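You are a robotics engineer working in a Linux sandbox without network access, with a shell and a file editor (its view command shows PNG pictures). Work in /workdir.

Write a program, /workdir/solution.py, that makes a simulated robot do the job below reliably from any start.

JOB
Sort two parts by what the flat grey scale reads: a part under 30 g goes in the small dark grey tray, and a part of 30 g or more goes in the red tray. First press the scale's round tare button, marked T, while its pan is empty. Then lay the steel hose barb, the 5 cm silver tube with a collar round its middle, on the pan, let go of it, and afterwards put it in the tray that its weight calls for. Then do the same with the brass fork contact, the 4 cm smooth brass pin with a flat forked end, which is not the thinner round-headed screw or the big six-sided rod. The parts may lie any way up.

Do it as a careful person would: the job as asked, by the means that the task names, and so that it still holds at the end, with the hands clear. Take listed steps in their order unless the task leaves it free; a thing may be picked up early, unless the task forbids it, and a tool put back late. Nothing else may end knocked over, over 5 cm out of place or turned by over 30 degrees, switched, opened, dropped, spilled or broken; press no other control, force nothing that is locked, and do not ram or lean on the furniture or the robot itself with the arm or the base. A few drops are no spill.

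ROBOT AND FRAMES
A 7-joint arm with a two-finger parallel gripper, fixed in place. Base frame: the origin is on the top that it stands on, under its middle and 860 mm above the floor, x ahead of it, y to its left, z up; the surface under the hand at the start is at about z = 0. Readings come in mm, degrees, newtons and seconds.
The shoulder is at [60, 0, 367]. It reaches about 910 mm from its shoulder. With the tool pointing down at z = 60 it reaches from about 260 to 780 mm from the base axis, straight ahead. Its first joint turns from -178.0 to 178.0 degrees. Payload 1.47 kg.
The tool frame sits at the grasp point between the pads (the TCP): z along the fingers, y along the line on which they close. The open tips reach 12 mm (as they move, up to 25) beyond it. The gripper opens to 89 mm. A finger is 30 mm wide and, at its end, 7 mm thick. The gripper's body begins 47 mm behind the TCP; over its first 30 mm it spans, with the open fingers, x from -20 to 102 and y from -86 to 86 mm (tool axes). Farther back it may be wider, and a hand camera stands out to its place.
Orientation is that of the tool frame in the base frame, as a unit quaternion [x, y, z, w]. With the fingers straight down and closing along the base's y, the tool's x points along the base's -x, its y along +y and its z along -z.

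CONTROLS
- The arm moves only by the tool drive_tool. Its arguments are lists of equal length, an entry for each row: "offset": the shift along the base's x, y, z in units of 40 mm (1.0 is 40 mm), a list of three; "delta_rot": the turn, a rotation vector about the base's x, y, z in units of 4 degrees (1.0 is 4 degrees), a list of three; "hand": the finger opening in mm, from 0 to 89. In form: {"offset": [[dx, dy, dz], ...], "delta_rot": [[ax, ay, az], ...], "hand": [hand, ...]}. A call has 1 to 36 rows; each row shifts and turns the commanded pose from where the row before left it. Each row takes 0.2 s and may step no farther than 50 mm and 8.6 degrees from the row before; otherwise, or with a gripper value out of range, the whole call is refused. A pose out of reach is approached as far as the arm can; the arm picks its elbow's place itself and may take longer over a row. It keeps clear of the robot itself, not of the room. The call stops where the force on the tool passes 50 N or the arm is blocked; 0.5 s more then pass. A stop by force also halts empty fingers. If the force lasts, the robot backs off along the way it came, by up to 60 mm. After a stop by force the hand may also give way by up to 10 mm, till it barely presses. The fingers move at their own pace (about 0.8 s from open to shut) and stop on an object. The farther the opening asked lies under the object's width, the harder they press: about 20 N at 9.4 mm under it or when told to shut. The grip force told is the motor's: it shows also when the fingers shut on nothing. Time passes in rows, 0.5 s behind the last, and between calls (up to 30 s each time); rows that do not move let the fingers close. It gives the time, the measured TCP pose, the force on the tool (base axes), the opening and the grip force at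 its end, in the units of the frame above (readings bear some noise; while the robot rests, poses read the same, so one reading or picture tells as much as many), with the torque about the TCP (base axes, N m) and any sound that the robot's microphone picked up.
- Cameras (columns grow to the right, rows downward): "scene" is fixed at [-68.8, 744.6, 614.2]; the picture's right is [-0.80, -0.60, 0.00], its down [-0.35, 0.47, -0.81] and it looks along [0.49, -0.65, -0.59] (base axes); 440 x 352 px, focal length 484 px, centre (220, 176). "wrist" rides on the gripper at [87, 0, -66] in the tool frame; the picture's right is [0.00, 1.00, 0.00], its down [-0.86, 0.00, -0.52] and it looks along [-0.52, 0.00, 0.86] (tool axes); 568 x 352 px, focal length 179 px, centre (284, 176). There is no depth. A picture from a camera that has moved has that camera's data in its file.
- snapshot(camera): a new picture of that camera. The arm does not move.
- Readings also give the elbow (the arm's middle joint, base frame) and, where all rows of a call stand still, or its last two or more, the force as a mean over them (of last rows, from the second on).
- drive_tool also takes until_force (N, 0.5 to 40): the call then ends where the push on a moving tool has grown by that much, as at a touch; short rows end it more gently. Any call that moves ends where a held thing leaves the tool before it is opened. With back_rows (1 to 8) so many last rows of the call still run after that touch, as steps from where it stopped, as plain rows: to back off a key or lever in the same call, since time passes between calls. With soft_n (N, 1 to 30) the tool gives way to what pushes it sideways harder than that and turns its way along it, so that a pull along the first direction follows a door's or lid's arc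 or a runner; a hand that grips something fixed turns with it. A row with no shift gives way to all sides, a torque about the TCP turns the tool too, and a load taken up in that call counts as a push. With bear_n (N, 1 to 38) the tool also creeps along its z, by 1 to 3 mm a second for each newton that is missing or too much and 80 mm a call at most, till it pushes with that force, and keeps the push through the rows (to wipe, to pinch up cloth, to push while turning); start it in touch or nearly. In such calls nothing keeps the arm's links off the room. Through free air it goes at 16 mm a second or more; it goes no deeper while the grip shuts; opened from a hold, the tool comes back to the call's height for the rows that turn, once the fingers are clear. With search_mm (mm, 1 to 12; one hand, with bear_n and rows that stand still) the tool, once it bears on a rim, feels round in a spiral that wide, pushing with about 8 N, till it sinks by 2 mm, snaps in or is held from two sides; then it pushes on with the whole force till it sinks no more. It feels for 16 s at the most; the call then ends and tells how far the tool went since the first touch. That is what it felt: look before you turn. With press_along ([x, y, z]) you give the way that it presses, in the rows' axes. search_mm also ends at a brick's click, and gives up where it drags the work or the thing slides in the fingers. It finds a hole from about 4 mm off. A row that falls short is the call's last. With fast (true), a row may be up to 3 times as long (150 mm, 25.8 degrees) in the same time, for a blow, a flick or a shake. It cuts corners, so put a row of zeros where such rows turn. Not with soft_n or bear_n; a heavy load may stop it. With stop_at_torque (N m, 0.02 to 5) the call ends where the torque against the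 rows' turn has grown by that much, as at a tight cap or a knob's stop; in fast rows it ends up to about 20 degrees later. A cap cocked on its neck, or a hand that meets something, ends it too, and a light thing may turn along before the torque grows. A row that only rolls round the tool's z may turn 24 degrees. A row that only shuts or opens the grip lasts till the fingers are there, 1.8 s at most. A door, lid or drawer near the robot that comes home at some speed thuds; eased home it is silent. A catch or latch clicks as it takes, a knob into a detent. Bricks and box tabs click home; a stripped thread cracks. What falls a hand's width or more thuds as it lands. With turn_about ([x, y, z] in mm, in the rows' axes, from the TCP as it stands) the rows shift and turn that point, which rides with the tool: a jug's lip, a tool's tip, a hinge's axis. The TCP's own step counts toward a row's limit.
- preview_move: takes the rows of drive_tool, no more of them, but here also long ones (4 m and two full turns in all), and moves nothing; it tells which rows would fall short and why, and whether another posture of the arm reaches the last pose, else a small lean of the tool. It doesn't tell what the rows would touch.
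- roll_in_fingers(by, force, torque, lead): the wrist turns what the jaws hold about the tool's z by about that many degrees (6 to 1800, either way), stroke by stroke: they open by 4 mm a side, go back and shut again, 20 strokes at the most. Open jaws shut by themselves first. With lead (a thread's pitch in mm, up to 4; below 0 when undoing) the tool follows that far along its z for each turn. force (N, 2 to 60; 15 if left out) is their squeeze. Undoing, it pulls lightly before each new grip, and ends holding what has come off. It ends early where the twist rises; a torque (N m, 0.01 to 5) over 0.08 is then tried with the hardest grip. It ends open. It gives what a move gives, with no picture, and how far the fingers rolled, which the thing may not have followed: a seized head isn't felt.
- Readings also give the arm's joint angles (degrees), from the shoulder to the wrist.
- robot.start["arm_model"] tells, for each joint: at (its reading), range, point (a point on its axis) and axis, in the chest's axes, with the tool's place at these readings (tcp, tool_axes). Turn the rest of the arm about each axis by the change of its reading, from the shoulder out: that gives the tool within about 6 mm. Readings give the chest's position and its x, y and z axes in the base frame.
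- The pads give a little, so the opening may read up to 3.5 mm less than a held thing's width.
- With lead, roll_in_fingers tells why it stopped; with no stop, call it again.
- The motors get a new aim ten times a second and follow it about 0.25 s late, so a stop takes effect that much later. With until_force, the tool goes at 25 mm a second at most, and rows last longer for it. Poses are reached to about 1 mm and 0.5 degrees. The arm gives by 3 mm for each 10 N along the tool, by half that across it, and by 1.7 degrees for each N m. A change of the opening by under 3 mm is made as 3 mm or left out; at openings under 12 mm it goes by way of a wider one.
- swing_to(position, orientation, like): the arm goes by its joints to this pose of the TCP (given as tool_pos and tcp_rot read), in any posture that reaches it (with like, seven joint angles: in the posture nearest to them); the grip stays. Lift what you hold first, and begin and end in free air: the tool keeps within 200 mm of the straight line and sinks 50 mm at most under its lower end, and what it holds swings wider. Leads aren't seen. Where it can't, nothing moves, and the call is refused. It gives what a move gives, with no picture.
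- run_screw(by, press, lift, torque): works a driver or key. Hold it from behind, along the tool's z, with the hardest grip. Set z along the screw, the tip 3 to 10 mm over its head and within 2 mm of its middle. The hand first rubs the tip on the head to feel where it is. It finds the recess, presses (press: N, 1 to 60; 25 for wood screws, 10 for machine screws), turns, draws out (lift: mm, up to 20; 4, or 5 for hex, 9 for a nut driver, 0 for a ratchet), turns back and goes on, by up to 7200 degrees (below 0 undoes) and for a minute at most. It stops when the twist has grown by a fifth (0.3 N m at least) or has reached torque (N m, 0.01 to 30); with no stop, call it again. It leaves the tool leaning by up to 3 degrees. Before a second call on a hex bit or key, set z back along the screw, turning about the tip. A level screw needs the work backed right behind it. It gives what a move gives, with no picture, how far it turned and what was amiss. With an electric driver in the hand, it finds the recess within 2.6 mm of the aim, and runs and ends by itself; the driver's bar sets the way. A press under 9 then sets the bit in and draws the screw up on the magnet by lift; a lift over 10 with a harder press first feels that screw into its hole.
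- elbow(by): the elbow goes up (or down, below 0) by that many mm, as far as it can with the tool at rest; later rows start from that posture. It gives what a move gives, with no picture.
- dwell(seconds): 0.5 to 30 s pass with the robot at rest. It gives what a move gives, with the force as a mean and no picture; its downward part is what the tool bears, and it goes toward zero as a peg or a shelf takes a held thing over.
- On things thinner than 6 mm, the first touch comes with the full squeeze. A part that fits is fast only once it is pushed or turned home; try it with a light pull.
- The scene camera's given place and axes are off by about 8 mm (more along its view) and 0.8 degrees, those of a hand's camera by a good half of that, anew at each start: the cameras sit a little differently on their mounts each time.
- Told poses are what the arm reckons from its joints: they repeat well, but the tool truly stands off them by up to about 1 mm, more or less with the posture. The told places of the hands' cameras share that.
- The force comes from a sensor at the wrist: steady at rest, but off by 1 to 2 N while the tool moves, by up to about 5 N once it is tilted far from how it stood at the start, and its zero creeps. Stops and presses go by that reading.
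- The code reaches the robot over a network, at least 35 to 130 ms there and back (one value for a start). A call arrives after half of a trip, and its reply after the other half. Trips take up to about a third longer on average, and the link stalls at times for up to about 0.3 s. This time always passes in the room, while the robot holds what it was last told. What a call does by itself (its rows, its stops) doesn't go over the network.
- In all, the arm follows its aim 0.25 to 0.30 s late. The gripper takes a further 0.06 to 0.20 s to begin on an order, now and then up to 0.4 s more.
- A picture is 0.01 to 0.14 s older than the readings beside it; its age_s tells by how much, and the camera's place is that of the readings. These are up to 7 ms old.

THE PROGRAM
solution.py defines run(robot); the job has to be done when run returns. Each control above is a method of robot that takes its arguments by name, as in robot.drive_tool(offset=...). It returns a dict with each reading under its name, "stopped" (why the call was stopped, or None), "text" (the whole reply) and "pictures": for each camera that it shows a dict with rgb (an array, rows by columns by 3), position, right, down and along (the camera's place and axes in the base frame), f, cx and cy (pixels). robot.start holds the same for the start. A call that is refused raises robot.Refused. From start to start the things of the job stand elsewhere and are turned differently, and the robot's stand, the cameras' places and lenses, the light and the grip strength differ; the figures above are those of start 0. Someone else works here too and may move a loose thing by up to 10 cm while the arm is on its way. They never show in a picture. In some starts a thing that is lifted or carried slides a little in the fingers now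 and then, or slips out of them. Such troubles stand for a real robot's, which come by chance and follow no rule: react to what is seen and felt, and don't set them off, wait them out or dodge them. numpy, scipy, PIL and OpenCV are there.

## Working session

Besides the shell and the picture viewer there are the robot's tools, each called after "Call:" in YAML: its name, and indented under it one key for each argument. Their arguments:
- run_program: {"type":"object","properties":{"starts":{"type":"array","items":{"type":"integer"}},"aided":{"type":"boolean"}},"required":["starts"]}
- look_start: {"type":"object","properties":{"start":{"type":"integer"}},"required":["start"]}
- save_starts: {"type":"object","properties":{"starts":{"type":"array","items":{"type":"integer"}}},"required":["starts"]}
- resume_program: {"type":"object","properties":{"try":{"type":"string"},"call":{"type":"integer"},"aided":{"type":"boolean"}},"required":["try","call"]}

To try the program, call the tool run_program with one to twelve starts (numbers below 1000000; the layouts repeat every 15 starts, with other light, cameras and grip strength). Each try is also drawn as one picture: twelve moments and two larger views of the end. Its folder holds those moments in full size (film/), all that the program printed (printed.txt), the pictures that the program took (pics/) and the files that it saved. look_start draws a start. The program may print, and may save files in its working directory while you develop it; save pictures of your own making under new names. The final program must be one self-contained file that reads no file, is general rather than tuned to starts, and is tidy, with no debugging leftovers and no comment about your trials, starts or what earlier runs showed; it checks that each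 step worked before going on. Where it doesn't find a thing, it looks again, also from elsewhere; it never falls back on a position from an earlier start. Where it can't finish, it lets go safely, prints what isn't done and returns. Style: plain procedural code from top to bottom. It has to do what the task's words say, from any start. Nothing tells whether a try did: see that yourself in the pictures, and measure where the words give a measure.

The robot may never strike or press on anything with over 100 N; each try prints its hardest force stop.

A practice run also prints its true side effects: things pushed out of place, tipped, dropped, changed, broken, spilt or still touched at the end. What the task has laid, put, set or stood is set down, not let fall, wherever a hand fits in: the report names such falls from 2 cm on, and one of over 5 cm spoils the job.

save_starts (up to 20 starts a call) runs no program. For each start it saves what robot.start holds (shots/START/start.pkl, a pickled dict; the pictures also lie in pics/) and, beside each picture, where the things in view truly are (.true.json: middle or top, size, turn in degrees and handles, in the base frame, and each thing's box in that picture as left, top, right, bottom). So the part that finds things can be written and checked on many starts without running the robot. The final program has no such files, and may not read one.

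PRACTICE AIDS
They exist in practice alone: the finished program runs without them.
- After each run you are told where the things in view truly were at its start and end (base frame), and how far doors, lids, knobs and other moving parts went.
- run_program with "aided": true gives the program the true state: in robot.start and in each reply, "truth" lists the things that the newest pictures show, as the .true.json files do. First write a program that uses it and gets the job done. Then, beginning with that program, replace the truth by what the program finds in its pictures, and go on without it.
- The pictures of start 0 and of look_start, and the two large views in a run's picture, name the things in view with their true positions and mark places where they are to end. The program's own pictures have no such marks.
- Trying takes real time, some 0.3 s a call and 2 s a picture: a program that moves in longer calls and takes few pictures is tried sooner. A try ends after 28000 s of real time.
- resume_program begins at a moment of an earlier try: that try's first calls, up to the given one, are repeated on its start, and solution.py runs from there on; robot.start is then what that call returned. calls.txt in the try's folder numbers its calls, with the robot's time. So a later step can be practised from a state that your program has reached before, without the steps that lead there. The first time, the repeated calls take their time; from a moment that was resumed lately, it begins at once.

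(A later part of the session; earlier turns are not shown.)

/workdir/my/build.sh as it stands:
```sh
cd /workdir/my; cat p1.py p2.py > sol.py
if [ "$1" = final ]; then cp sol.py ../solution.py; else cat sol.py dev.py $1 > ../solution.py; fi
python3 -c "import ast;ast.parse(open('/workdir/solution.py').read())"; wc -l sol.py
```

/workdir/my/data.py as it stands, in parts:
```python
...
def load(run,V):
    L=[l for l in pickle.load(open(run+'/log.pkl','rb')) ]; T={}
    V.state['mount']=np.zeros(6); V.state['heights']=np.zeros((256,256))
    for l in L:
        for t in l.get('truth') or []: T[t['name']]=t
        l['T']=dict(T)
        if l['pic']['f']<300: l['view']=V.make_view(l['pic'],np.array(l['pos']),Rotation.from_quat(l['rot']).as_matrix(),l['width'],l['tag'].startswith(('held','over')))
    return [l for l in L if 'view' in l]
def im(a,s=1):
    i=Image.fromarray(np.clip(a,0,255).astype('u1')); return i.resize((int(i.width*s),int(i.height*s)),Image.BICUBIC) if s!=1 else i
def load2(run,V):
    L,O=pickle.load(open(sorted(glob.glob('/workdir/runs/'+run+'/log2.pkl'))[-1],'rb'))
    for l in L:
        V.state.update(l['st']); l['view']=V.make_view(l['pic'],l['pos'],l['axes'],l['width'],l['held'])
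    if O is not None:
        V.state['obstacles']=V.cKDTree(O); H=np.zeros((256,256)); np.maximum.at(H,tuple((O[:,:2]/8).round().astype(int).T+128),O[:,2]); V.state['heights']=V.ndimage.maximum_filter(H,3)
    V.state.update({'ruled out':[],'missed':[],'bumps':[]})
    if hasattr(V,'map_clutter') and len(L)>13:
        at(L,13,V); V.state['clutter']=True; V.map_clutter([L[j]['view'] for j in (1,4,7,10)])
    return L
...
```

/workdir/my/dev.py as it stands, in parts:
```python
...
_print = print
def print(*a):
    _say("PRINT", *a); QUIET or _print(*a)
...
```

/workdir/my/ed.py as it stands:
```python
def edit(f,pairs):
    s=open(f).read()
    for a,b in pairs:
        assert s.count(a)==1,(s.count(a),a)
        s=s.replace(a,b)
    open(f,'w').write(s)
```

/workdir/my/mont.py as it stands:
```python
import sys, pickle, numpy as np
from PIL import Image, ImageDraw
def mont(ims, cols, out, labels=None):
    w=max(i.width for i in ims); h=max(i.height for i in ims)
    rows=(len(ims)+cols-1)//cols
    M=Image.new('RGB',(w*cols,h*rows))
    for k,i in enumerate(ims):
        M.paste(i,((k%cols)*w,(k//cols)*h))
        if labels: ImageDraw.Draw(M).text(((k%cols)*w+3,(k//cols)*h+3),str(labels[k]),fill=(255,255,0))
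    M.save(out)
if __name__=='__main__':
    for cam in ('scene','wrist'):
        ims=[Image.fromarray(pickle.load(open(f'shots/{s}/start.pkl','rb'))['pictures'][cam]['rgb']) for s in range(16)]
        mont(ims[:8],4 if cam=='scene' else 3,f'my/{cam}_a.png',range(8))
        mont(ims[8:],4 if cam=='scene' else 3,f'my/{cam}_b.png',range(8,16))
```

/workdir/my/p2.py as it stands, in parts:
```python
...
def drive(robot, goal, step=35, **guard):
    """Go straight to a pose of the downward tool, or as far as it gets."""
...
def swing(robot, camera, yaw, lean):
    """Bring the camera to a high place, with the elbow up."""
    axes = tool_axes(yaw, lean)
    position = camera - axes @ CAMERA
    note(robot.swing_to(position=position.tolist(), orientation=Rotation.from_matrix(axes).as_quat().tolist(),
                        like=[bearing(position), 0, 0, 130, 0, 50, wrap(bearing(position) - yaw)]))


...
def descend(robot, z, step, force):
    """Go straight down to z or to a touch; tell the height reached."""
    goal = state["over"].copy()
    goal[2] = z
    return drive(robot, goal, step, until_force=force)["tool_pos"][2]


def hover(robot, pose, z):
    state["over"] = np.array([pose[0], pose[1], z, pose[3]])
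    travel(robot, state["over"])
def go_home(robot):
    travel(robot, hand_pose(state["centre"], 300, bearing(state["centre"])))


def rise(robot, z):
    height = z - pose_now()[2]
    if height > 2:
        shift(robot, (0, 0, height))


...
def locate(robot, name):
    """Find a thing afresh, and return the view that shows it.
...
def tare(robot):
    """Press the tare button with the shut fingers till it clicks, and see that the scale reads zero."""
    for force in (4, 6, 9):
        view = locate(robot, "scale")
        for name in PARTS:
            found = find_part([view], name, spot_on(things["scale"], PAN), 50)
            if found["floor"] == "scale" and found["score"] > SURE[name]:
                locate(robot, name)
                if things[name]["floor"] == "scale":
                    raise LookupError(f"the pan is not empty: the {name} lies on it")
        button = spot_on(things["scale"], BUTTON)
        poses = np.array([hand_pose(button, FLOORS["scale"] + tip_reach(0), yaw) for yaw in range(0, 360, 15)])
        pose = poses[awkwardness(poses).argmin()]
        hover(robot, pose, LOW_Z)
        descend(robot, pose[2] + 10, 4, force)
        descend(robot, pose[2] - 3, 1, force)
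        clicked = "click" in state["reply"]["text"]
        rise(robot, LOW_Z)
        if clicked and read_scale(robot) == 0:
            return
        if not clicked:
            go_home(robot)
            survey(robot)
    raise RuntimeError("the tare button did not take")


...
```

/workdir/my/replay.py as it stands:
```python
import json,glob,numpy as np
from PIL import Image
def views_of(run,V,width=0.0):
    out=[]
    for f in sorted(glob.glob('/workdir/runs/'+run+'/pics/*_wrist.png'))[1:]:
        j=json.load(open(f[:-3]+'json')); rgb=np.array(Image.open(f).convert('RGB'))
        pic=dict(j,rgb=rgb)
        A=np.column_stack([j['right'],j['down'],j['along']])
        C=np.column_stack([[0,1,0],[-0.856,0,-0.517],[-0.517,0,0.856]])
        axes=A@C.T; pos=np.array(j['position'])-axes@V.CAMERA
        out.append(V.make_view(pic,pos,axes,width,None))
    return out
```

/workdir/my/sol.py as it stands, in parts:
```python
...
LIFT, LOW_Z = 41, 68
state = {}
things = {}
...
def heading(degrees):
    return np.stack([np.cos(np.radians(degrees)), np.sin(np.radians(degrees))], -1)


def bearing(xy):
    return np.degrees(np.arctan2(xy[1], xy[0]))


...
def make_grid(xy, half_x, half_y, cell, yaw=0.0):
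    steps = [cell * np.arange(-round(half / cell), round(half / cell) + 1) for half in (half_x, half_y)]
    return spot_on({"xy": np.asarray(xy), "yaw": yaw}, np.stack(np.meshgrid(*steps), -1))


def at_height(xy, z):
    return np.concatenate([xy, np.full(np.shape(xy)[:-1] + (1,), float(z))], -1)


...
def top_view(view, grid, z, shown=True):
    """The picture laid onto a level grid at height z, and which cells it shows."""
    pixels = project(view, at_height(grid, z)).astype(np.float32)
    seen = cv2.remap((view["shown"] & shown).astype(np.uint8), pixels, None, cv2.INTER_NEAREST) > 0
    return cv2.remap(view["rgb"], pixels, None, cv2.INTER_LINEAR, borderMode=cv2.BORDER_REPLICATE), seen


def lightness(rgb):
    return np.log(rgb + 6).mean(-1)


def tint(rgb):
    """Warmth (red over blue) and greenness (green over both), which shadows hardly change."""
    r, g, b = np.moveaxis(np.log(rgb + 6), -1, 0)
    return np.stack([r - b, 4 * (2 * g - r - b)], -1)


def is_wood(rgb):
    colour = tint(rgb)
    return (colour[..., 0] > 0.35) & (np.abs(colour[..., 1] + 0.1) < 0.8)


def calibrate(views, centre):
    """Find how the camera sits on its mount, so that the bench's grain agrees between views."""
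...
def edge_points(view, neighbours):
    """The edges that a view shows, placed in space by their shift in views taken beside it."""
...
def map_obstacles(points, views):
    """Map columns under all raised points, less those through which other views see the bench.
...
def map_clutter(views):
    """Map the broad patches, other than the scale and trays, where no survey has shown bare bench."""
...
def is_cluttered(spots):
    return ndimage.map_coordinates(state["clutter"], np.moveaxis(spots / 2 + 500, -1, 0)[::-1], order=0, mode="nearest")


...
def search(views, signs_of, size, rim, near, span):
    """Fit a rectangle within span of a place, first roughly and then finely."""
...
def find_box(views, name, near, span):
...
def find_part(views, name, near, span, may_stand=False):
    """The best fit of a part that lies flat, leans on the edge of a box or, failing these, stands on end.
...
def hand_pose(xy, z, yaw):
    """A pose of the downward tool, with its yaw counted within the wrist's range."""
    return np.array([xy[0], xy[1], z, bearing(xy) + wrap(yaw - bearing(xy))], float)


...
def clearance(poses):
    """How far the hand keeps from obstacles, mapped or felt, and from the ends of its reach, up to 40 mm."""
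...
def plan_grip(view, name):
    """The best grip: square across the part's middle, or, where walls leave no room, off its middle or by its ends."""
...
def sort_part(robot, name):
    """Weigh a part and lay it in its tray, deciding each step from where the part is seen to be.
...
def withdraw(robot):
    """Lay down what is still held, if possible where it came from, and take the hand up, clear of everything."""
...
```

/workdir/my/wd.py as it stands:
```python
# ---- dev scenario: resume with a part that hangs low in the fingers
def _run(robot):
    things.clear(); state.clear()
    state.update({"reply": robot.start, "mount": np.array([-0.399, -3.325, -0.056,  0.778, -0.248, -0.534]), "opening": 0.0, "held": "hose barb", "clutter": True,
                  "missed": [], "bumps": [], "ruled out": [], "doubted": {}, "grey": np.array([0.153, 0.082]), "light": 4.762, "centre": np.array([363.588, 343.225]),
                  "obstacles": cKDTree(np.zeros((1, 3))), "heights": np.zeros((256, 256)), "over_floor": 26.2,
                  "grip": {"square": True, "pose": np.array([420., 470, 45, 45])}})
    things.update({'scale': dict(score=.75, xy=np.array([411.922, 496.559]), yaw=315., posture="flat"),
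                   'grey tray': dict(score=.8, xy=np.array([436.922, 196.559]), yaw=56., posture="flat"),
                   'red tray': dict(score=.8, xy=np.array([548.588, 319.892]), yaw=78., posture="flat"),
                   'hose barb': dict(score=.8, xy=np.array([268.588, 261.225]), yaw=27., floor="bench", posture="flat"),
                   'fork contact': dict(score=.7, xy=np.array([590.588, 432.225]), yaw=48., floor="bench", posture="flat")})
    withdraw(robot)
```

Call:
run_program:
  starts: [158,162]
  aided: true

```text
start 158: the program ran to its end; ended at 233 s after 166 calls; force stops 0; side effects: none; picture: runs/033_start158/film.png
truly, at the start (base frame, mm): parts scale tare button middle [346.0, 482.0, 19.0], slid to -0.0 (shut 0.0, open 2.0); steel hose barb middle [357.0, 286.0, 9.0], turned -135.0 degrees; parts scale pan top [458.0, 447.0, 18.0], turned -135.0 degrees; count tray top [454.0, 161.0, 4.0], turned 66.0 degrees; brass fork contact middle [622.0, 396.0, 6.0], turned -135.0 degrees; reject tray top [618.0, 229.0, 4.0], turned 148.0 degrees; start key of the dryer middle [422.0, -19.0, 152.0], slid to -0.0 (shut 0.0, open 2.0); heat dial of the dryer middle [462.0, 37.0, 155.0], turned to -90.0 degrees (shut -90.0, open 90.0); parts dryer middle [576.0, -31.0, 103.0], turned -135.0 degrees; drawer of the parts dryer middle [515.0, 30.0, 59.0], slid to 0.0 (shut 0.0, open 160.0); power switch of the dryer middle [567.0, 133.0, 150.0], turned to 9.0 degrees (shut 9.0, open -9.0); grey counting tray middle [454.0, 161.0, 9.0], turned 66.0 degrees; threaded nickel sleeve middle [582.0, 228.0, 12.0], turned 168.0 degrees; parts dryer plug middle [875.0, -27.0, 170.0], turned -135.0 degrees; red tray for rejects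 middle [618.0, 229.0, 11.0], turned 148.0 degrees; parts dryer cord middle [829.0, -20.0, 39.0]
truly, at the end (base frame, mm): parts scale tare button middle [346.0, 482.0, 19.0], slid to -0.0 (shut 0.0, open 2.0); steel hose barb middle [454.0, 165.0, 13.0], turned -55.0 degrees; parts scale pan top [458.0, 447.0, 18.0], turned -135.0 degrees; count tray top [454.0, 161.0, 4.0], turned 66.0 degrees; brass fork contact middle [628.0, 222.0, 10.0], turned -102.0 degrees; reject tray top [618.0, 229.0, 4.0], turned 148.0 degrees; power switch of the dryer middle [567.0, 133.0, 150.0], turned to 9.0 degrees (shut 9.0, open -9.0); heat dial of the dryer middle [462.0, 37.0, 155.0], turned to -90.0 degrees (shut -90.0, open 90.0); vice jaw middle [183.0, 382.0, 70.0], slid to 0.0 (shut 0.0, open 80.0); grey counting tray middle [454.0, 161.0, 9.0], turned 66.0 degrees; parts scale middle [445.0, 460.0, 9.0], turned -135.0 degrees; threaded nickel sleeve middle [582.0, 228.0, 11.0], turned 168.0 degrees; start key of the dryer middle [422.0, -19.0, 152.0], slid to -0.0 (shut 0.0, open 2.0); red tray for rejects middle [618.0, 229.0, 11.0], turned 148.0 degrees; drawer of the parts dryer middle [515.0, 30.0, 59.0], slid to 0.0 (shut 0.0, open 160.0); vice screw bar middle [131.0, 435.0, 46.0], turned to 0.0 degrees (shut 0.0, open 200.0)
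truly, parts that move: parts scale tare button slides from 0 (shut) to 2 (open) mm: -0 at the start, -0 to 1.3 on the way, -0 at the end; start key of the dryer slides from 0 (shut) to 2 (open) mm: -0 at the start, -0 to -0 on the way, -0 at the end; heat dial of the dryer turns from -90 (shut) to 90 (open) degrees: -90 at the start, -90 to -90 on the way, -90 at the end; drawer of the parts dryer slides from 0 (shut) to 160 (open) mm: 0 at the start, 0 to 0 on the way, 0 at the end; power switch of the dryer turns from 9 (shut) to -9 (open) degrees: 9 at the start, 9 to 9 on the way, 9 at the end; lever of the compression tester turns from 0 (shut) to 110 (open) degrees: -0 at the start, -0 to -0 on the way, -0 at the end; zero key of the tester slides from 0 (shut) to 2 (open) mm: -0 at the start, -0 to -0 on the way, -0 at the end; ram of the tester slides from 0 (shut) to 76 (open) mm: -0 at the start, -0 to -0 on the way, -0 at the end
The hose barb weighs 25 g.
The hose barb lies in the grey tray.
The fork contact weighs 36 g.
The fork contact lies in the red tray.
time 232.7 pictures 36

start 162: the program ran to its end; ended at 251 s after 175 calls; force stops 0; side effects: none; picture: runs/033_start162/film.png
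truly, at the start (base frame, mm): parts scale tare button middle [275.0, 411.0, 19.0], slid to -0.0 (shut 0.0, open 2.0); steel hose barb middle [286.0, 215.0, 9.0], turned -135.0 degrees; parts scale pan top [387.0, 376.0, 18.0], turned -135.0 degrees; count tray top [298.0, 35.0, 4.0], turned -150.0 degrees; brass fork contact middle [551.0, 325.0, 6.0], turned -135.0 degrees; reject tray top [497.0, 248.0, 4.0], turned -129.0 degrees; power switch of the dryer middle [497.0, 62.0, 150.0], turned to 9.0 degrees (shut 9.0, open -9.0); threaded nickel sleeve middle [493.0, 212.0, 12.0], turned -109.0 degrees; red tray for rejects middle [497.0, 248.0, 11.0], turned -129.0 degrees; zero key of the tester middle [735.0, 193.0, 217.0], slid to -0.0 (shut 0.0, open 2.0); heat dial of the dryer middle [392.0, -34.0, 155.0], turned to -90.0 degrees (shut -90.0, open 90.0); parts scale middle [375.0, 389.0, 9.0], turned -135.0 degrees; ram of the tester middle [774.0, 159.0, 238.0], slid to -0.0 (shut 0.0, open 76.0); pen middle [648.0, 306.0, 5.0], turned -131.0 degrees; drawer of the parts dryer middle [444.0, -41.0, 59.0], slid to 0.0 (shut 0.0, open 160.0); batch card middle [694.0, 253.0, 0.0], turned -131.0 degrees
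truly, at the end (base frame, mm): parts scale tare button middle [275.0, 411.0, 19.0], slid to -0.0 (shut 0.0, open 2.0); steel hose barb middle [291.0, 29.0, 13.0], turned 93.0 degrees; parts scale pan top [387.0, 376.0, 18.0], turned -135.0 degrees; count tray top [298.0, 35.0, 4.0], turned -150.0 degrees; brass fork contact middle [508.0, 261.0, 10.0], turned -128.0 degrees; reject tray top [497.0, 248.0, 4.0], turned -129.0 degrees; parts scale middle [375.0, 389.0, 9.0], turned -135.0 degrees; power switch of the dryer middle [497.0, 62.0, 150.0], turned to 9.0 degrees (shut 9.0, open -9.0); red tray for rejects middle [497.0, 248.0, 11.0], turned -129.0 degrees; threaded nickel sleeve middle [493.0, 212.0, 12.0], turned -109.0 degrees; vice jaw middle [113.0, 311.0, 70.0], slid to 0.0 (shut 0.0, open 80.0); zero key of the tester middle [735.0, 193.0, 217.0], slid to -0.0 (shut 0.0, open 2.0); heat dial of the dryer middle [392.0, -34.0, 155.0], turned to -90.0 degrees (shut -90.0, open 90.0); pen middle [648.0, 306.0, 5.0], turned -131.0 degrees; vice screw bar middle [60.0, 364.0, 46.0], turned to 0.0 degrees (shut 0.0, open 200.0); grey counting tray middle [298.0, 35.0, 9.0], turned -150.0 degrees
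truly, parts that move: parts scale tare button slides from 0 (shut) to 2 (open) mm: -0 at the start, -0 to 1.4 on the way, -0 at the end; power switch of the dryer turns from 9 (shut) to -9 (open) degrees: 9 at the start, 9 to 9 on the way, 9 at the end; zero key of the tester slides from 0 (shut) to 2 (open) mm: -0 at the start, -0 to -0 on the way, -0 at the end; heat dial of the dryer turns from -90 (shut) to 90 (open) degrees: -90 at the start, -90 to -90 on the way, -90 at the end; ram of the tester slides from 0 (shut) to 76 (open) mm: -0 at the start, -0 to -0 on the way, -0 at the end; drawer of the parts dryer slides from 0 (shut) to 160 (open) mm: 0 at the start, 0 to 0 on the way, 0 at the end; start key of the dryer slides from 0 (shut) to 2 (open) mm: -0 at the start, -0 to -0 on the way, -0 at the end; lever of the compression tester turns from 0 (shut) to 110 (open) degrees: -0 at the start, -0 to -0 on the way, -0 at the end
Trying again: the hose barb doesn't show where it was.
The hose barb weighs 25 g.
The hose barb lies in the grey tray.
The fork contact weighs 36 g.
The fork contact lies in the red tray.
time 251.1 pictures 39
```

```bash
cd /workdir; sed -n '112,146p' runs/032_start162/calls.txt | tr '\n' ';'; echo; grep -n -A12 "PLAN_GRIP \['fork" runs/033_start162/trace.txt | head -16 | cut -c1-210; python3 - <<'E'
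import json,glob
for f in sorted(glob.glob('/workdir/runs/032_start162/pics/*_wrist.json'))[25:34]:
    j=json.load(open(f)); print(f[-14:-5],j['position'],j['right'])
E
```

```text
112 156.0 s drive_tool;113 157.2 s drive_tool;114 159.9 s drive_tool;115 161.7 s drive_tool;116 163.4 s drive_tool;117 167.8 s drive_tool;118 168.6 s drive_tool;119 169.7 s dwell;120 169.8 s snapshot;121 171.8 s drive_tool;122 172.6 s drive_tool;123 173.7 s dwell;124 173.8 s snapshot;125 178.3 s drive_tool;126 179.3 s dwell;127 179.4 s snapshot;128 181.3 s drive_tool;129 182.4 s dwell;130 182.5 s snapshot;131 183.9 s drive_tool;132 185.0 s dwell;133 185.1 s snapshot;134 186.6 s drive_tool;135 187.4 s drive_tool;136 188.4 s dwell;137 188.5 s snapshot;138 189.6 s drive_tool;139 191.2 s drive_tool;140 192.6 s drive_tool;141 193.6 s drive_tool;142 194.7 s dwell;143 194.8 s snapshot;144 196.6 s drive_tool;145 197.7 s dwell;146 197.8 s snapshot;
207: 177.2 PLAN_GRIP ['fork contact'] [553. 324.  27.  48.] open 34 w 12 cost 7 sq (0.1s)
208- 177.2 drive [553.3 324.2 129.9  48. ]  clear 40
209- 181.9   at [553.2, 324.3, 129.6] yaw 48 w 34.0 F [0.0, 0.4, 0.1] E [328.2, -13.1, 494.9] J [-13, 59, 61, 94, -57, 63, 18]  
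210- 181.9 drive [553.3 324.2  81.5  48. ]  clear 40
211- 182.9   at [553.4, 324.1, 82.8] yaw 48 w 34.0 F [-0.2, 0.0, 0.2] E [338.1, -7.0, 471.8] J [-11, 64, 57, 93, -61, 60, 19]  
212- 184.0   at [553.0, 323.7, 82.6] yaw 48 w 34.0 F [-0.2, 0.3, 0.3] E [338.1, -7.0, 471.8] J [-11, 64, 57, 94, -61, 60, 19]  
213- 184.0 picture 30
214- 184.0 FIND_PART ['fork contact'] 0.78 [552.3 325.2] 44 bench (0.3s)
215- 185.2   at [553.1, 323.7, 82.6] yaw 48 w 34.0 F [-0.1, 0.4, 0.0] E [338.1, -7.0, 471.8] J [-11, 64, 57, 94, -61, 60, 19]  
216- 185.2 drive [553.3 324.2  26.5  48. ] {'until_force': 4} clear 40
217- 189.6   at [553.5, 324.1, 25.0] yaw 48 w 34.0 F [0.0, 0.0, 0.3] E [348.1, 2.8, 443.1] J [-8, 69, 52, 91, -65, 55, 20]  
218- 190.8   at [553.5, 324.0, 25.0] yaw 48 w 13.1 F [-0.1, 0.2, 0.5] E [348.1, 2.8, 443.1] J [-8, 69, 52, 91, -64, 55, 20]  
219- 190.8 drive [553.3 324.2  66.   48. ]  clear 40
--
254: 214.4 PLAN_GRIP ['fork contact'] [389. 376.  45.  44.] open 34 w 12 cost 5 sq (0.1s)
255- 214.4 drive [389.  375.5 110.3  44. ]  clear 40
120_wrist [333.2, 442.0, 165.4] [0.8103, 0.5861, 0.0017]
129_wrist [312.6, 12.4, 133.2] [-0.8659, -0.5001, 0.0026]
132_wrist [367.9, 71.1, 133.0] [0.4989, -0.8666, -0.0049]
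144_wrist [343.5, -2.0, 195.4] [-0.8873, -0.4611, -0.0075]
149_wrist [346.2, -0.2, 196.1] [-0.8831, -0.469, -0.0144]
152_wrist [601.7, 357.8, 196.8] [0.497, -0.8678, 0.0034]
156_wrist [531.9, 262.6, 196.5] [0.5004, -0.8658, 0.0006]
159_wrist [585.6, 341.2, 196.7] [0.5003, -0.8659, 0.0006]
163_wrist [605.6, 372.5, 180.4] [0.6645, -0.7473, 0.0038]
```

```bash
cd /workdir; cat > solution.py <<'E'
def run(robot):
    def show(r):
        print(r["tool_pos"], r["contact_force"], r["elbow"], [round(j) for j in r["joint angles"]], r["stopped"])
    r = robot.start; show(r)
    print(r["text"][:700])
    for _ in range(3):
        r = robot.drive_tool(offset=[[0, 0, -3 / 40]] * 12, delta_rot=[[0, 0, 0]] * 12, hand=[34] * 12, until_force=4); show(r)
        if r["tool_pos"][2] < 60 or not r["stopped"]: break
E
```

```text
(no output)
```

Call:
resume_program:
  try: "032_start162"
  call: 139

```text
start 162: the program ran to its end; ended at 194 s after 1 calls; force stops 0; side effects: none; picture: runs/034_start162/film.png
truly, at the start (base frame, mm): parts scale tare button middle [275.0, 411.0, 19.0], slid to -0.0 (shut 0.0, open 2.0); steel hose barb middle [286.0, 215.0, 9.0], turned -135.0 degrees; parts scale pan top [387.0, 376.0, 18.0], turned -135.0 degrees; count tray top [298.0, 35.0, 4.0], turned -150.0 degrees; brass fork contact middle [551.0, 325.0, 6.0], turned -135.0 degrees; reject tray top [497.0, 248.0, 4.0], turned -129.0 degrees; power switch of the dryer middle [497.0, 62.0, 150.0], turned to 9.0 degrees (shut 9.0, open -9.0); threaded nickel sleeve middle [493.0, 212.0, 12.0], turned -109.0 degrees; red tray for rejects middle [497.0, 248.0, 11.0], turned -129.0 degrees; zero key of the tester middle [735.0, 193.0, 217.0], slid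 to -0.0 (shut 0.0, open 2.0); heat dial of the dryer middle [392.0, -34.0, 155.0], turned to -90.0 degrees (shut -90.0, open 90.0); parts scale middle [375.0, 389.0, 9.0], turned -135.0 degrees; ram of the tester middle [774.0, 159.0, 238.0], slid to -0.0 (shut 0.0, open 76.0); pen middle [648.0, 306.0, 5.0], turned -131.0 degrees; drawer of the parts dryer middle [444.0, -41.0, 59.0], slid to 0.0 (shut 0.0, open 160.0); batch card middle [694.0, 253.0, 0.0], turned -131.0 degrees
truly, at the end (base frame, mm): parts scale tare button middle [275.0, 411.0, 19.0], slid to -0.0 (shut 0.0, open 2.0); parts scale pan top [387.0, 376.0, 18.0], turned -135.0 degrees; count tray top [298.0, 35.0, 4.0], turned -150.0 degrees; brass fork contact middle [551.0, 325.0, 6.0], turned -135.0 degrees; reject tray top [497.0, 248.0, 4.0], turned -129.0 degrees; red tray for rejects middle [497.0, 248.0, 11.0], turned -129.0 degrees; pen middle [648.0, 306.0, 5.0], turned -131.0 degrees; batch card middle [694.0, 253.0, 0.0], turned -131.0 degrees; parts scale middle [375.0, 389.0, 9.0], turned -135.0 degrees; green tray for passed parts middle [707.0, 460.0, 11.0], turned -135.0 degrees; power switch of the dryer middle [497.0, 62.0, 150.0], turned to 9.0 degrees (shut 9.0, open -9.0); zero key of the tester middle [735.0, 193.0, 217.0], slid to -0.0 (shut 0.0, open 2.0); ram of the tester middle [774.0, 159.0, 238.0], slid to -0.0 (shut 0.0, open 76.0); drawer of the parts dryer middle [444.0, -41.0, 59.0], slid to 0.0 (shut 0.0, open 160.0); grey counting tray middle [298.0, 35.0, 9.0], turned -150.0 degrees; heat dial of the dryer middle [392.0, -34.0, 155.0], turned to -90.0 degrees (shut -90.0, open 90.0)
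truly, parts that move: parts scale tare button slides from 0 (shut) to 2 (open) mm: -0 at the start, -0 to 1.4 on the way, -0 at the end; power switch of the dryer turns from 9 (shut) to -9 (open) degrees: 9 at the start, 9 to 9 on the way, 9 at the end; zero key of the tester slides from 0 (shut) to 2 (open) mm: -0 at the start, -0 to -0 on the way, -0 at the end; heat dial of the dryer turns from -90 (shut) to 90 (open) degrees: -90 at the start, -90 to -90 on the way, -90 at the end; ram of the tester slides from 0 (shut) to 76 (open) mm: -0 at the start, -0 to -0 on the way, -0 at the end; drawer of the parts dryer slides from 0 (shut) to 160 (open) mm: 0 at the start, 0 to 0 on the way, 0 at the end; vice jaw slides from 0 (shut) to 80 (open) mm: 0 at the start, 0 to 0 on the way, 0 at the end; vice screw bar turns from 0 (shut) to 200 (open) degrees: 0 at the start, 0 to 0 on the way, 0 at the end
[540.6, 315.8, 102.9] [-0.2, 0.2, 0.0] [308.9, 163.0, 360.1] [43, 91, -86, 26, -93, -88, 155] None
time: 191.2
tool_pos: [540.6, 315.8, 102.9]
tcp_rot: [0.934, 0.358, 0.0, -0.001]
contact_force: [-0.2, 0.2, 0.0]
torque: [-0.04, -0.03, 0.01]
width: 34.0
gripper_force: 0.0
joint angles: [43.4, 90.7, -85.8, 26.5, -93.3, -87.6, 154.9]
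elbow: [308.9, 163.0, 360.1]
out of reach, approached as far as the arm can: row 5 (row 5: the arm is stretched; short by 4.0 mm and 0.0 degrees)
joints allow a turn about the tool's z of: [20.0, -330.0]
chest position: [-0.1, 0.2, 366.9]
chest axes: [[1.0, 0.0, 0.0], [0.0, 1.0, 0.0], [0.0, 0.0, 1.0]]
[539.5, 315.4, 67.9] [0.0, 0.2, 0.0] [309.1, 162.0, 342.9] [43, 94, -88, 26, -90, -85, 155] None
```

```bash
cd /workdir; sh my/build.sh; cat > my/t45.py <<'E'
import re,glob,numpy as np
R=[]
for f in sorted(glob.glob('/workdir/runs/0[23]*/trace.txt')):
    rows=[];goal=None;short=0
    for l in open(f):
        m=re.search(r'drive \[(.*?)\]',l)
        if m: goal=np.array(m[1].split(),float); continue
        m=re.search(r' at \[(.*?)\].* E \[(.*?)\] J \[(.*?)\](.*)',l)
        if m:
            p,e,j=[np.array(x.split(','),float) for x in m.groups()[:3]]
            if goal is not None and 'STOP' not in m[4]: short=max(short,np.linalg.norm(goal[:3]-p))
            goal=None; rows.append([np.hypot(*p[:2]),p[2],e[2],*j])
    A=np.array(rows[1:])
    if len(A)<50: continue
    far=A[A[:,0]>450]
    R.append((far[:,8].min(),f.split('/')[-2],A[:,8].min(),A[:,2].min(),np.abs(A[:,5]).max(),np.abs(A[:,7]).max(),short))
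R.sort()
print(len(R),'J6 far min, run, J6 min, elbow min, |J3|, |J5|, short')
for r in R[:14]: print(r[1],*np.round([r[0],*r[2:]]))
print(sorted((round(r[-1]),r[1]) for r in R)[-6:]); print(sorted((round(r[3]),r[1]) for r in R)[:8])
E
python3 my/t45.py; awk '$1>148 && $1<176' runs/033_start162/trace.txt | grep ' at ' | sed -E 's/ w .* E/ E/' | cut -c1-110 | uniq -f1 | awk 'NR%2==1'
```

```text
954 sol.py
56 J6 far min, run, J6 min, elbow min, |J3|, |J5|, short
020_start78 12.0 12.0 410.0 49.0 49.0 2.0
024_start108 12.0 12.0 419.0 29.0 28.0 2.0
026_start123 12.0 12.0 452.0 31.0 29.0 2.0
031_start149 12.0 12.0 422.0 39.0 37.0 2.0
033_start158 12.0 12.0 416.0 39.0 37.0 2.0
021_start88 13.0 7.0 474.0 42.0 31.0 2.0
024_start104 13.0 13.0 348.0 41.0 34.0 7.0
031_start143 13.0 13.0 415.0 39.0 37.0 2.0
023_start105 14.0 2.0 446.0 57.0 54.0 2.0
025_start113 14.0 13.0 419.0 38.0 37.0 1.0
031_start140 14.0 9.0 467.0 45.0 41.0 2.0
031_start148 14.0 7.0 475.0 32.0 30.0 2.0
020_start86 15.0 7.0 470.0 46.0 33.0 4.0
021_start82 15.0 2.0 504.0 50.0 52.0 2.0
[(2, '031_start152'), (2, '033_start158'), (2, '033_start162'), (4, '020_start86'), (7, '024_start104'), (19, '021_start87')]
[(348, '024_start104'), (408, '023_start102'), (410, '020_start78'), (415, '031_start143'), (416, '021_start87'), (416, '033_start158'), (419, '024_start108'), (419, '025_start113')]
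 148.6   at [267.4, 86.6, 67.5] yaw -60 E [121.8, 31.8, 656.0] J [31, 3, -5, 176, 8, 0, 77]  
 153.8   at [291.7, 29.0, 67.4] yaw 29 E [135.0, -0.9, 655.1] J [-4, 4, 5, 174, -20, 2, -8]  
 157.8   at [292.0, 29.0, 38.8] yaw 29 E [188.9, 18.0, 635.2] J [13, 16, -12, 172, -24, -8, -5]  
 161.8   at [292.0, 29.3, 30.6] yaw 29 E [203.1, 23.0, 627.0] J [14, 19, -13, 171, -23, -10, -5]  
 165.6   at [291.6, 28.3, 130.0] yaw 29 E [3.8, 44.0, 656.0] J [-15, -22, 31, 176, 26, 25, -39]  
 170.4   at [305.1, 75.2, 130.8] yaw -105 E [9.0, 76.1, 650.1] J [-28, -22, 56, 170, 40, 28, 95]  
```

```bash
cd /workdir/my; cat > t46.py <<'E'
from data import *; import sol as V; from replay import views_of
V.state['mount']=np.zeros(6); W=views_of('032_start158',V); print(len(W))
V.state.update({"held":None,"clutter":True,"ruled out":[]})
v=W[0]; wood=v["rgb"][V.is_wood(v["rgb"])&v["shown"]]
V.state["grey"]=np.median(V.tint(wood),0)-(0.59,0.05); V.state["light"]=np.percentile(V.lightness(wood),75)
S=[W[k] for k in (1,4,7,10)]; c=np.array([408.,289.])
for _ in range(2): V.calibrate(S,c)
for n in V.BOXES: V.things[n]=V.find_box(S,n,c,400)
V.map_obstacles(np.concatenate([V.edge_points(W[k],W[k+1:k+3]) for k in (1,4,7,10)]),S); V.map_clutter(S)
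pickle.dump((W,V.state,V.things),open('r158.pkl','wb'))
ims=[];lab=[]
p=np.array([290.,306.])
for k in range(22,len(W)):
    v=W[k]; f=V.find_part([v],'hose barb',p,30)
    print(k,v['place'].round(),'%.2f'%f['score'],f['xy'].round(),f['yaw'],f['posture'],end=' | ')
    if k in (23,24,25,26,27,28,29,32,35,38,41,42,43,44,45,46):
        g=V.make_grid(p,70,70,0.7); rgb,seen=V.top_view(v,g,8); rgb=rgb.copy()
        cl=V.is_cluttered(g); edge=cl^V.ndimage.binary_erosion(cl); rgb[edge]=(0,255,0)
        ims.append(im(rgb[::-1])); lab.append(k)
mont(ims,6,'v.png',lab)
E
python3 t46.py
```

```text
53
22 [510. 509. 165.] -1.00 [255. 271.] -8 flat | 23 [460. 324. 194.] 0.19 [320. 323.] 34 flat | 24 [391. 339. 196.] 0.22 [319. 327.] 43 flat | 25 [427. 194. 245.] -0.05 [325. 341.] 59 flat | 26 [486. 322. 246.] 0.19 [317. 314.] 88 flat | 27 [380. 388. 314.] 0.10 [305. 304.] 72 flat | 28 [368. 340. 225.] 0.10 [314. 326.] 48 flat | 29 [305. 394. 470.] 0.16 [304. 299.] 65 flat | 30 [337. 418. 469.] 0.17 [303. 299.] 66 flat | 31 [282. 425. 470.] 0.03 [319. 333.] 68 flat | 32 [467. 327. 469.] -0.03 [325. 271.] 44 flat | 33 [499. 350. 469.] -0.04 [325. 271.] 148 flat | 34 [443. 359. 469.] 0.39 [304. 299.] 57 flat | 35 [454. 178. 469.] -0.31 [265. 285.] 12 flat | 36 [485. 202. 469.] -0.21 [278. 273.] 32 flat | 37 [429. 210. 469.] 0.47 [286. 271.] 42 flat | 38 [322. 254. 469.] 0.23 [301. 294.] 56 flat | 39 [354. 278. 469.] 0.31 [280. 273.] 35 flat | 40 [298. 286. 470.] 0.31 [279. 272.] 33 flat | 41 [459. 324. 197.] 0.19 [322. 323.] 30 flat | 42 [392. 340. 196.] 0.23 [319. 328.] 43 flat | 43 [425. 195. 246.] -0.04 [325. 341.] 59 flat | 44 [485. 321. 246.] 0.15 [317. 315.] 90 flat | 45 [379. 386. 315.] 0.12 [305. 304.] 74 flat | 46 [368. 338. 226.] 0.12 [315. 326.] 54 flat | 47 [392. 324. 196.]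 -0.02 [321. 271.] 62 flat | 48 [428. 257. 196.] 0.35 [297. 272.] 42 flat | 49 [532. 333. 247.] -0.02 [325. 327.] 12 flat | 50 [469. 399. 246.] 0.13 [303. 308.] 75 flat | 51 [335. 330. 315.] 0.14 [304. 299.] 70 flat | 52 [426. 238. 226.] 0.10 [290. 271.] 52 flat | 
```

View /workdir/my/v.png

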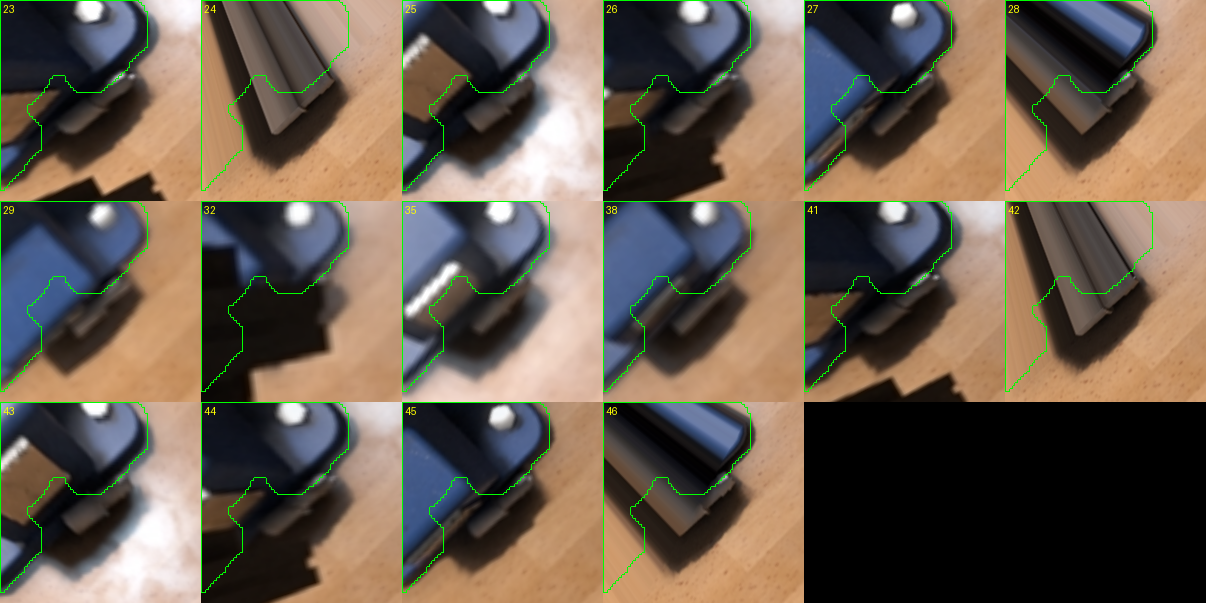

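```bash
cd /workdir/my; python3 - <<'E'
from ed import edit
edit('p2.py',[('''    goal[2] = z
    return drive(robot, goal, step, until_force=force)["tool_pos"][2]
''','''    goal[2] = z
    reply = drive(robot, goal, step, until_force=force)
    if not reply["stopped"] and np.linalg.norm(reply["tool_pos"] - goal[:3]) > 5:
        raise RuntimeError("the arm fell short")
    return reply["tool_pos"][2]
'''),
('''def rise(robot, z):
''','''def untwist(robot):
    """Swing back to the elbow-up posture if the elbow has drifted aside or the wrist has flipped, which shortens the reach."""
    _, _, twist, _, _, bend, _ = state["reply"]["joint angles"]
    if bend < -30 or not state["held"] and (abs(twist) > 45 or bend < 0):
        go_home(robot)
        swing(robot, at_height(state["centre"], 370), bearing(state["centre"]), 0)


def rise(robot, z):
'''),
('''            rise(robot, LOW_Z)
            if not state["held"]:
                view = locate(robot, name)
''','''            rise(robot, LOW_Z)
            untwist(robot)
            if not state["held"]:
                view = locate(robot, name)
''')])
E
cat > t47.py <<'E'
import re,glob,numpy as np
out={'hose':[],'fork':[]}
for f in sorted(glob.glob('/workdir/runs/0[123]*/trace.txt')):
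    L=open(f).read().splitlines()
    if any('DROP' in l for l in L): continue
    for i,l in enumerate(L):
        if 'slipped out' in l:
            n='hose' if 'hose' in l else 'fork'
            A=[re.search(r' at \[(.*?)\] yaw (-?\d+)',x) for x in L[:i]]; A=[a for a in A if a]
            p=np.array(A[-1][1].split(','),float); q=np.array(A[-2][1].split(','),float); yaw=float(A[-1][2])
            got=None
            for x in L[i:]:
                m=re.search(r"FIND_PART \['%s[a-z ]*'\] (\S+) \[(.*?)\] (\S+) (\w+)"%n,x)
                if m and float(m[1])>0.5: got=m
                if 'PLAN_GRIP' in x or 'lies in' in x: break
            if got:
                d=np.array(got[2].split(),float)-p[:2]; mv=(p-q)[:2]; 
                if np.linalg.norm(mv)<3: out[n].append('%.0f(lift)'%np.linalg.norm(d)); continue
                u=mv/np.linalg.norm(mv); ang=abs((np.degrees(np.arctan2(u[1],u[0]))-yaw+90)%180-90)
                out[n].append('%.0f/%.0f@%.0f%s'%(d@u,u[0]*d[1]-u[1]*d[0],ang,got[4][0]))
for n in out: print(n,len(out[n]),' '.join(out[n]))
E
python3 t47.py
```

```text
hose 16 105/-9@49b -57/-2@13b -61/12@16b -46/25@69b 14(lift) 16(lift) -61/-0@14b -50/1@16b 21/-7@8b 30(lift) -41/7@11b 4(lift) -76/26@15b -35/35@54b -61/18@66b -51/16@56s
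fork 18 -57/19@62b 2/-4@51s 4(lift) 13(lift) -18/-17@58b 10(lift) -55/-9@60s -59/-1@69s -69/41@63b -45/4@59b 18(lift) -43/2@57s 1/-1@4b 14(lift) 9(lift) 13(lift) -47/2@68s 5(lift)
```

```bash
cd /workdir; python3 - <<'E'
import pickle, numpy as np
L,obs=pickle.load(open('runs/033_start162/log2.pkl','rb'))
l=L[29]
def lit(v):
    return 'np.array(%s)'%np.round(v,3).tolist() if isinstance(v,np.ndarray) else repr(v) if isinstance(v,str) else repr(round(float(v),3))
st=', '.join('"%s": %s'%(k,lit(v)) for k,v in l['st'].items())
th=', '.join('"%s": dict(%s)'%(n,', '.join('%s=%s'%(k,lit(v)) for k,v in t.items())) for n,t in l['things'].items())
open('my/flip.py','w').write('''
def _run(robot):
    things.clear(); state.clear()
    state.update({"reply": robot.start, "opening": 0.0, "held": None, "clutter": True, "missed": [], "bumps": [], "ruled out": [], "doubted": {},
                  "obstacles": cKDTree(np.zeros((1, 3))), "heights": np.zeros((256, 256)), %s})
    things.update({%s})
    state["clutter"] = np.zeros((1001, 1001), bool)
    _print(state["reply"]["joint angles"])
    untwist(robot)
    _print(state["reply"]["joint angles"])
    print(sort_part(robot, "fork contact"))
    withdraw(robot)
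'''%(st,th))
E
sh my/build.sh flip.py
```

```text
966 sol.py
```

Call:
resume_program:
  try: "032_start162"
  call: 139

```text
start 162: the program ran to its end; ended at 294 s after 71 calls; force stops 0; side effects: none; picture: runs/035_start162/film.png
truly, at the start (base frame, mm): parts scale tare button middle [275.0, 411.0, 19.0], slid to -0.0 (shut 0.0, open 2.0); steel hose barb middle [286.0, 215.0, 9.0], turned -135.0 degrees; parts scale pan top [387.0, 376.0, 18.0], turned -135.0 degrees; count tray top [298.0, 35.0, 4.0], turned -150.0 degrees; brass fork contact middle [551.0, 325.0, 6.0], turned -135.0 degrees; reject tray top [497.0, 248.0, 4.0], turned -129.0 degrees; power switch of the dryer middle [497.0, 62.0, 150.0], turned to 9.0 degrees (shut 9.0, open -9.0); threaded nickel sleeve middle [493.0, 212.0, 12.0], turned -109.0 degrees; red tray for rejects middle [497.0, 248.0, 11.0], turned -129.0 degrees; zero key of the tester middle [735.0, 193.0, 217.0], slid to -0.0 (shut 0.0, open 2.0); heat dial of the dryer middle [392.0, -34.0, 155.0], turned to -90.0 degrees (shut -90.0, open 90.0); parts scale middle [375.0, 389.0, 9.0], turned -135.0 degrees; ram of the tester middle [774.0, 159.0, 238.0], slid to -0.0 (shut 0.0, open 76.0); pen middle [648.0, 306.0, 5.0], turned -131.0 degrees; drawer of the parts dryer middle [444.0, -41.0, 59.0], slid to 0.0 (shut 0.0, open 160.0); batch card middle [694.0, 253.0, 0.0], turned -131.0 degrees
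truly, at the end (base frame, mm): parts scale tare button middle [275.0, 411.0, 19.0], slid to -0.0 (shut 0.0, open 2.0); steel hose barb middle [291.0, 30.0, 13.0], turned -151.0 degrees; parts scale pan top [387.0, 376.0, 18.0], turned -135.0 degrees; count tray top [298.0, 35.0, 4.0], turned -150.0 degrees; brass fork contact middle [505.0, 257.0, 10.0], turned -128.0 degrees; reject tray top [497.0, 248.0, 4.0], turned -129.0 degrees; parts scale middle [375.0, 389.0, 9.0], turned -135.0 degrees; power switch of the dryer middle [497.0, 62.0, 150.0], turned to 9.0 degrees (shut 9.0, open -9.0); red tray for rejects middle [497.0, 248.0, 11.0], turned -129.0 degrees; threaded nickel sleeve middle [493.0, 212.0, 12.0], turned -109.0 degrees; vice jaw middle [113.0, 311.0, 70.0], slid to 0.0 (shut 0.0, open 80.0); zero key of the tester middle [735.0, 193.0, 217.0], slid to -0.0 (shut 0.0, open 2.0); heat dial of the dryer middle [392.0, -34.0, 155.0], turned to -90.0 degrees (shut -90.0, open 90.0); pen middle [648.0, 306.0, 5.0], turned -131.0 degrees; vice screw bar middle [60.0, 364.0, 46.0], turned to 0.0 degrees (shut 0.0, open 200.0); grey counting tray middle [298.0, 35.0, 9.0], turned -150.0 degrees
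truly, parts that move: parts scale tare button slides from 0 (shut) to 2 (open) mm: -0 at the start, -0 to -0 on the way, -0 at the end; power switch of the dryer turns from 9 (shut) to -9 (open) degrees: 9 at the start, 9 to 9 on the way, 9 at the end; zero key of the tester slides from 0 (shut) to 2 (open) mm: -0 at the start, -0 to -0 on the way, -0 at the end; heat dial of the dryer turns from -90 (shut) to 90 (open) degrees: -90 at the start, -90 to -90 on the way, -90 at the end; ram of the tester slides from 0 (shut) to 76 (open) mm: -0 at the start, -0 to -0 on the way, -0 at the end; drawer of the parts dryer slides from 0 (shut) to 160 (open) mm: 0 at the start, 0 to 0 on the way, 0 at the end; vice jaw slides from 0 (shut) to 80 (open) mm: 0 at the start, 0 to 0 on the way, 0 at the end; vice screw bar turns from 0 (shut) to 200 (open) degrees: 0 at the start, 0 to 0 on the way, 0 at the end
[43.3, 90.6, -85.4, 26.2, -93.7, -87.5, 155.1]
[44.4, -18.0, 0.7, 139.1, 0.1, 58.8, 5.9]
The fork contact weighs 36 g.
red tray
time 294.2 pictures 14
```

```bash
cd /workdir; ls runs/032_start158/pics/*_wrist.png | sed -n '23,26p' | xargs -n1 basename | tr '\n' ' '; sed -n '88,106p' runs/032_start158/calls.txt | tr '\n' ';'; cd my; cat > t48.py <<'E'
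from data import *; import sol as V
W,st,th=pickle.load(open('r158.pkl','rb')); V.state.update(st); V.things.update(th)
V.state.update(missed=[],bumps=[],centre=np.array([408.,289.]),reply={'tool_pos':[400,300,130],'tcp_rot':[0,1,0,0]})
V.things['hose barb']=dict(xy=np.array([290.,306.]),yaw=38,floor='bench',posture='flat',score=.5)
for k in (23,25,27): print(k,V.plan_grip(W[k],'hose barb'))
for off in (0,6,11,15):
    xy=np.array([290.,306.])+off*V.heading(-52); print(off,V.clearance([V.hand_pose(xy,z,-52) for z in (21,50,76,130)]))
ims=[]
for a,b in zip((1,4,7,10),(29,32,35,38)):
    g=V.make_grid((420,270),260,200,1.3)
    (A,sa),(B,sb)=V.top_view(W[a],g,8),V.top_view(W[b],g,8)
    d=np.log(A+6)-np.log(B+6); d-=np.median(d[sa&sb],0)
    ims.append(im((np.abs(d).max(-1)*600*(sa&sb))[::-1]))
mont(ims,2,'v.png')
E
python3 t48.py
```

```text
105_wrist.png 110_wrist.png 121_wrist.png 124_wrist.png 88 112.9 s drive_tool;89 113.7 s drive_tool;90 114.8 s dwell;91 114.8 s snapshot;92 115.9 s drive_tool;93 120.3 s drive_tool;94 121.5 s drive_tool;95 122.7 s drive_tool;96 124.7 s drive_tool;97 125.8 s drive_tool;98 126.8 s drive_tool;99 127.8 s dwell;100 127.9 s snapshot;101 131.9 s drive_tool;102 133.0 s dwell;103 133.0 s snapshot;104 134.7 s drive_tool;105 141.5 s drive_tool;106 142.5 s dwell;23 {'cost': np.float64(322.63823344224375), 'pose': array([276.6 , 295.53,  26.69,  38.  ]), 'width': np.float64(18.0), 'opening': np.float64(40.0), 'square': False}
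25 {'cost': np.float64(322.63823344224375), 'pose': array([276.6 , 295.53,  26.69,  38.  ]), 'width': np.float64(18.0), 'opening': np.float64(40.0), 'square': False}
27 {'cost': np.float64(375.9085175762476), 'pose': array([293.39, 301.67,  24.11, 128.  ]), 'width': np.float64(51.0), 'opening': np.float64(73.0), 'square': False}
0 [-17.04 -12.9   -5.11  33.83]
6 [-16.48 -11.39  -3.36  35.56]
11 [-16.07 -11.04  -0.4   37.47]
15 [-13.34  -8.61   2.54  39.26]
```

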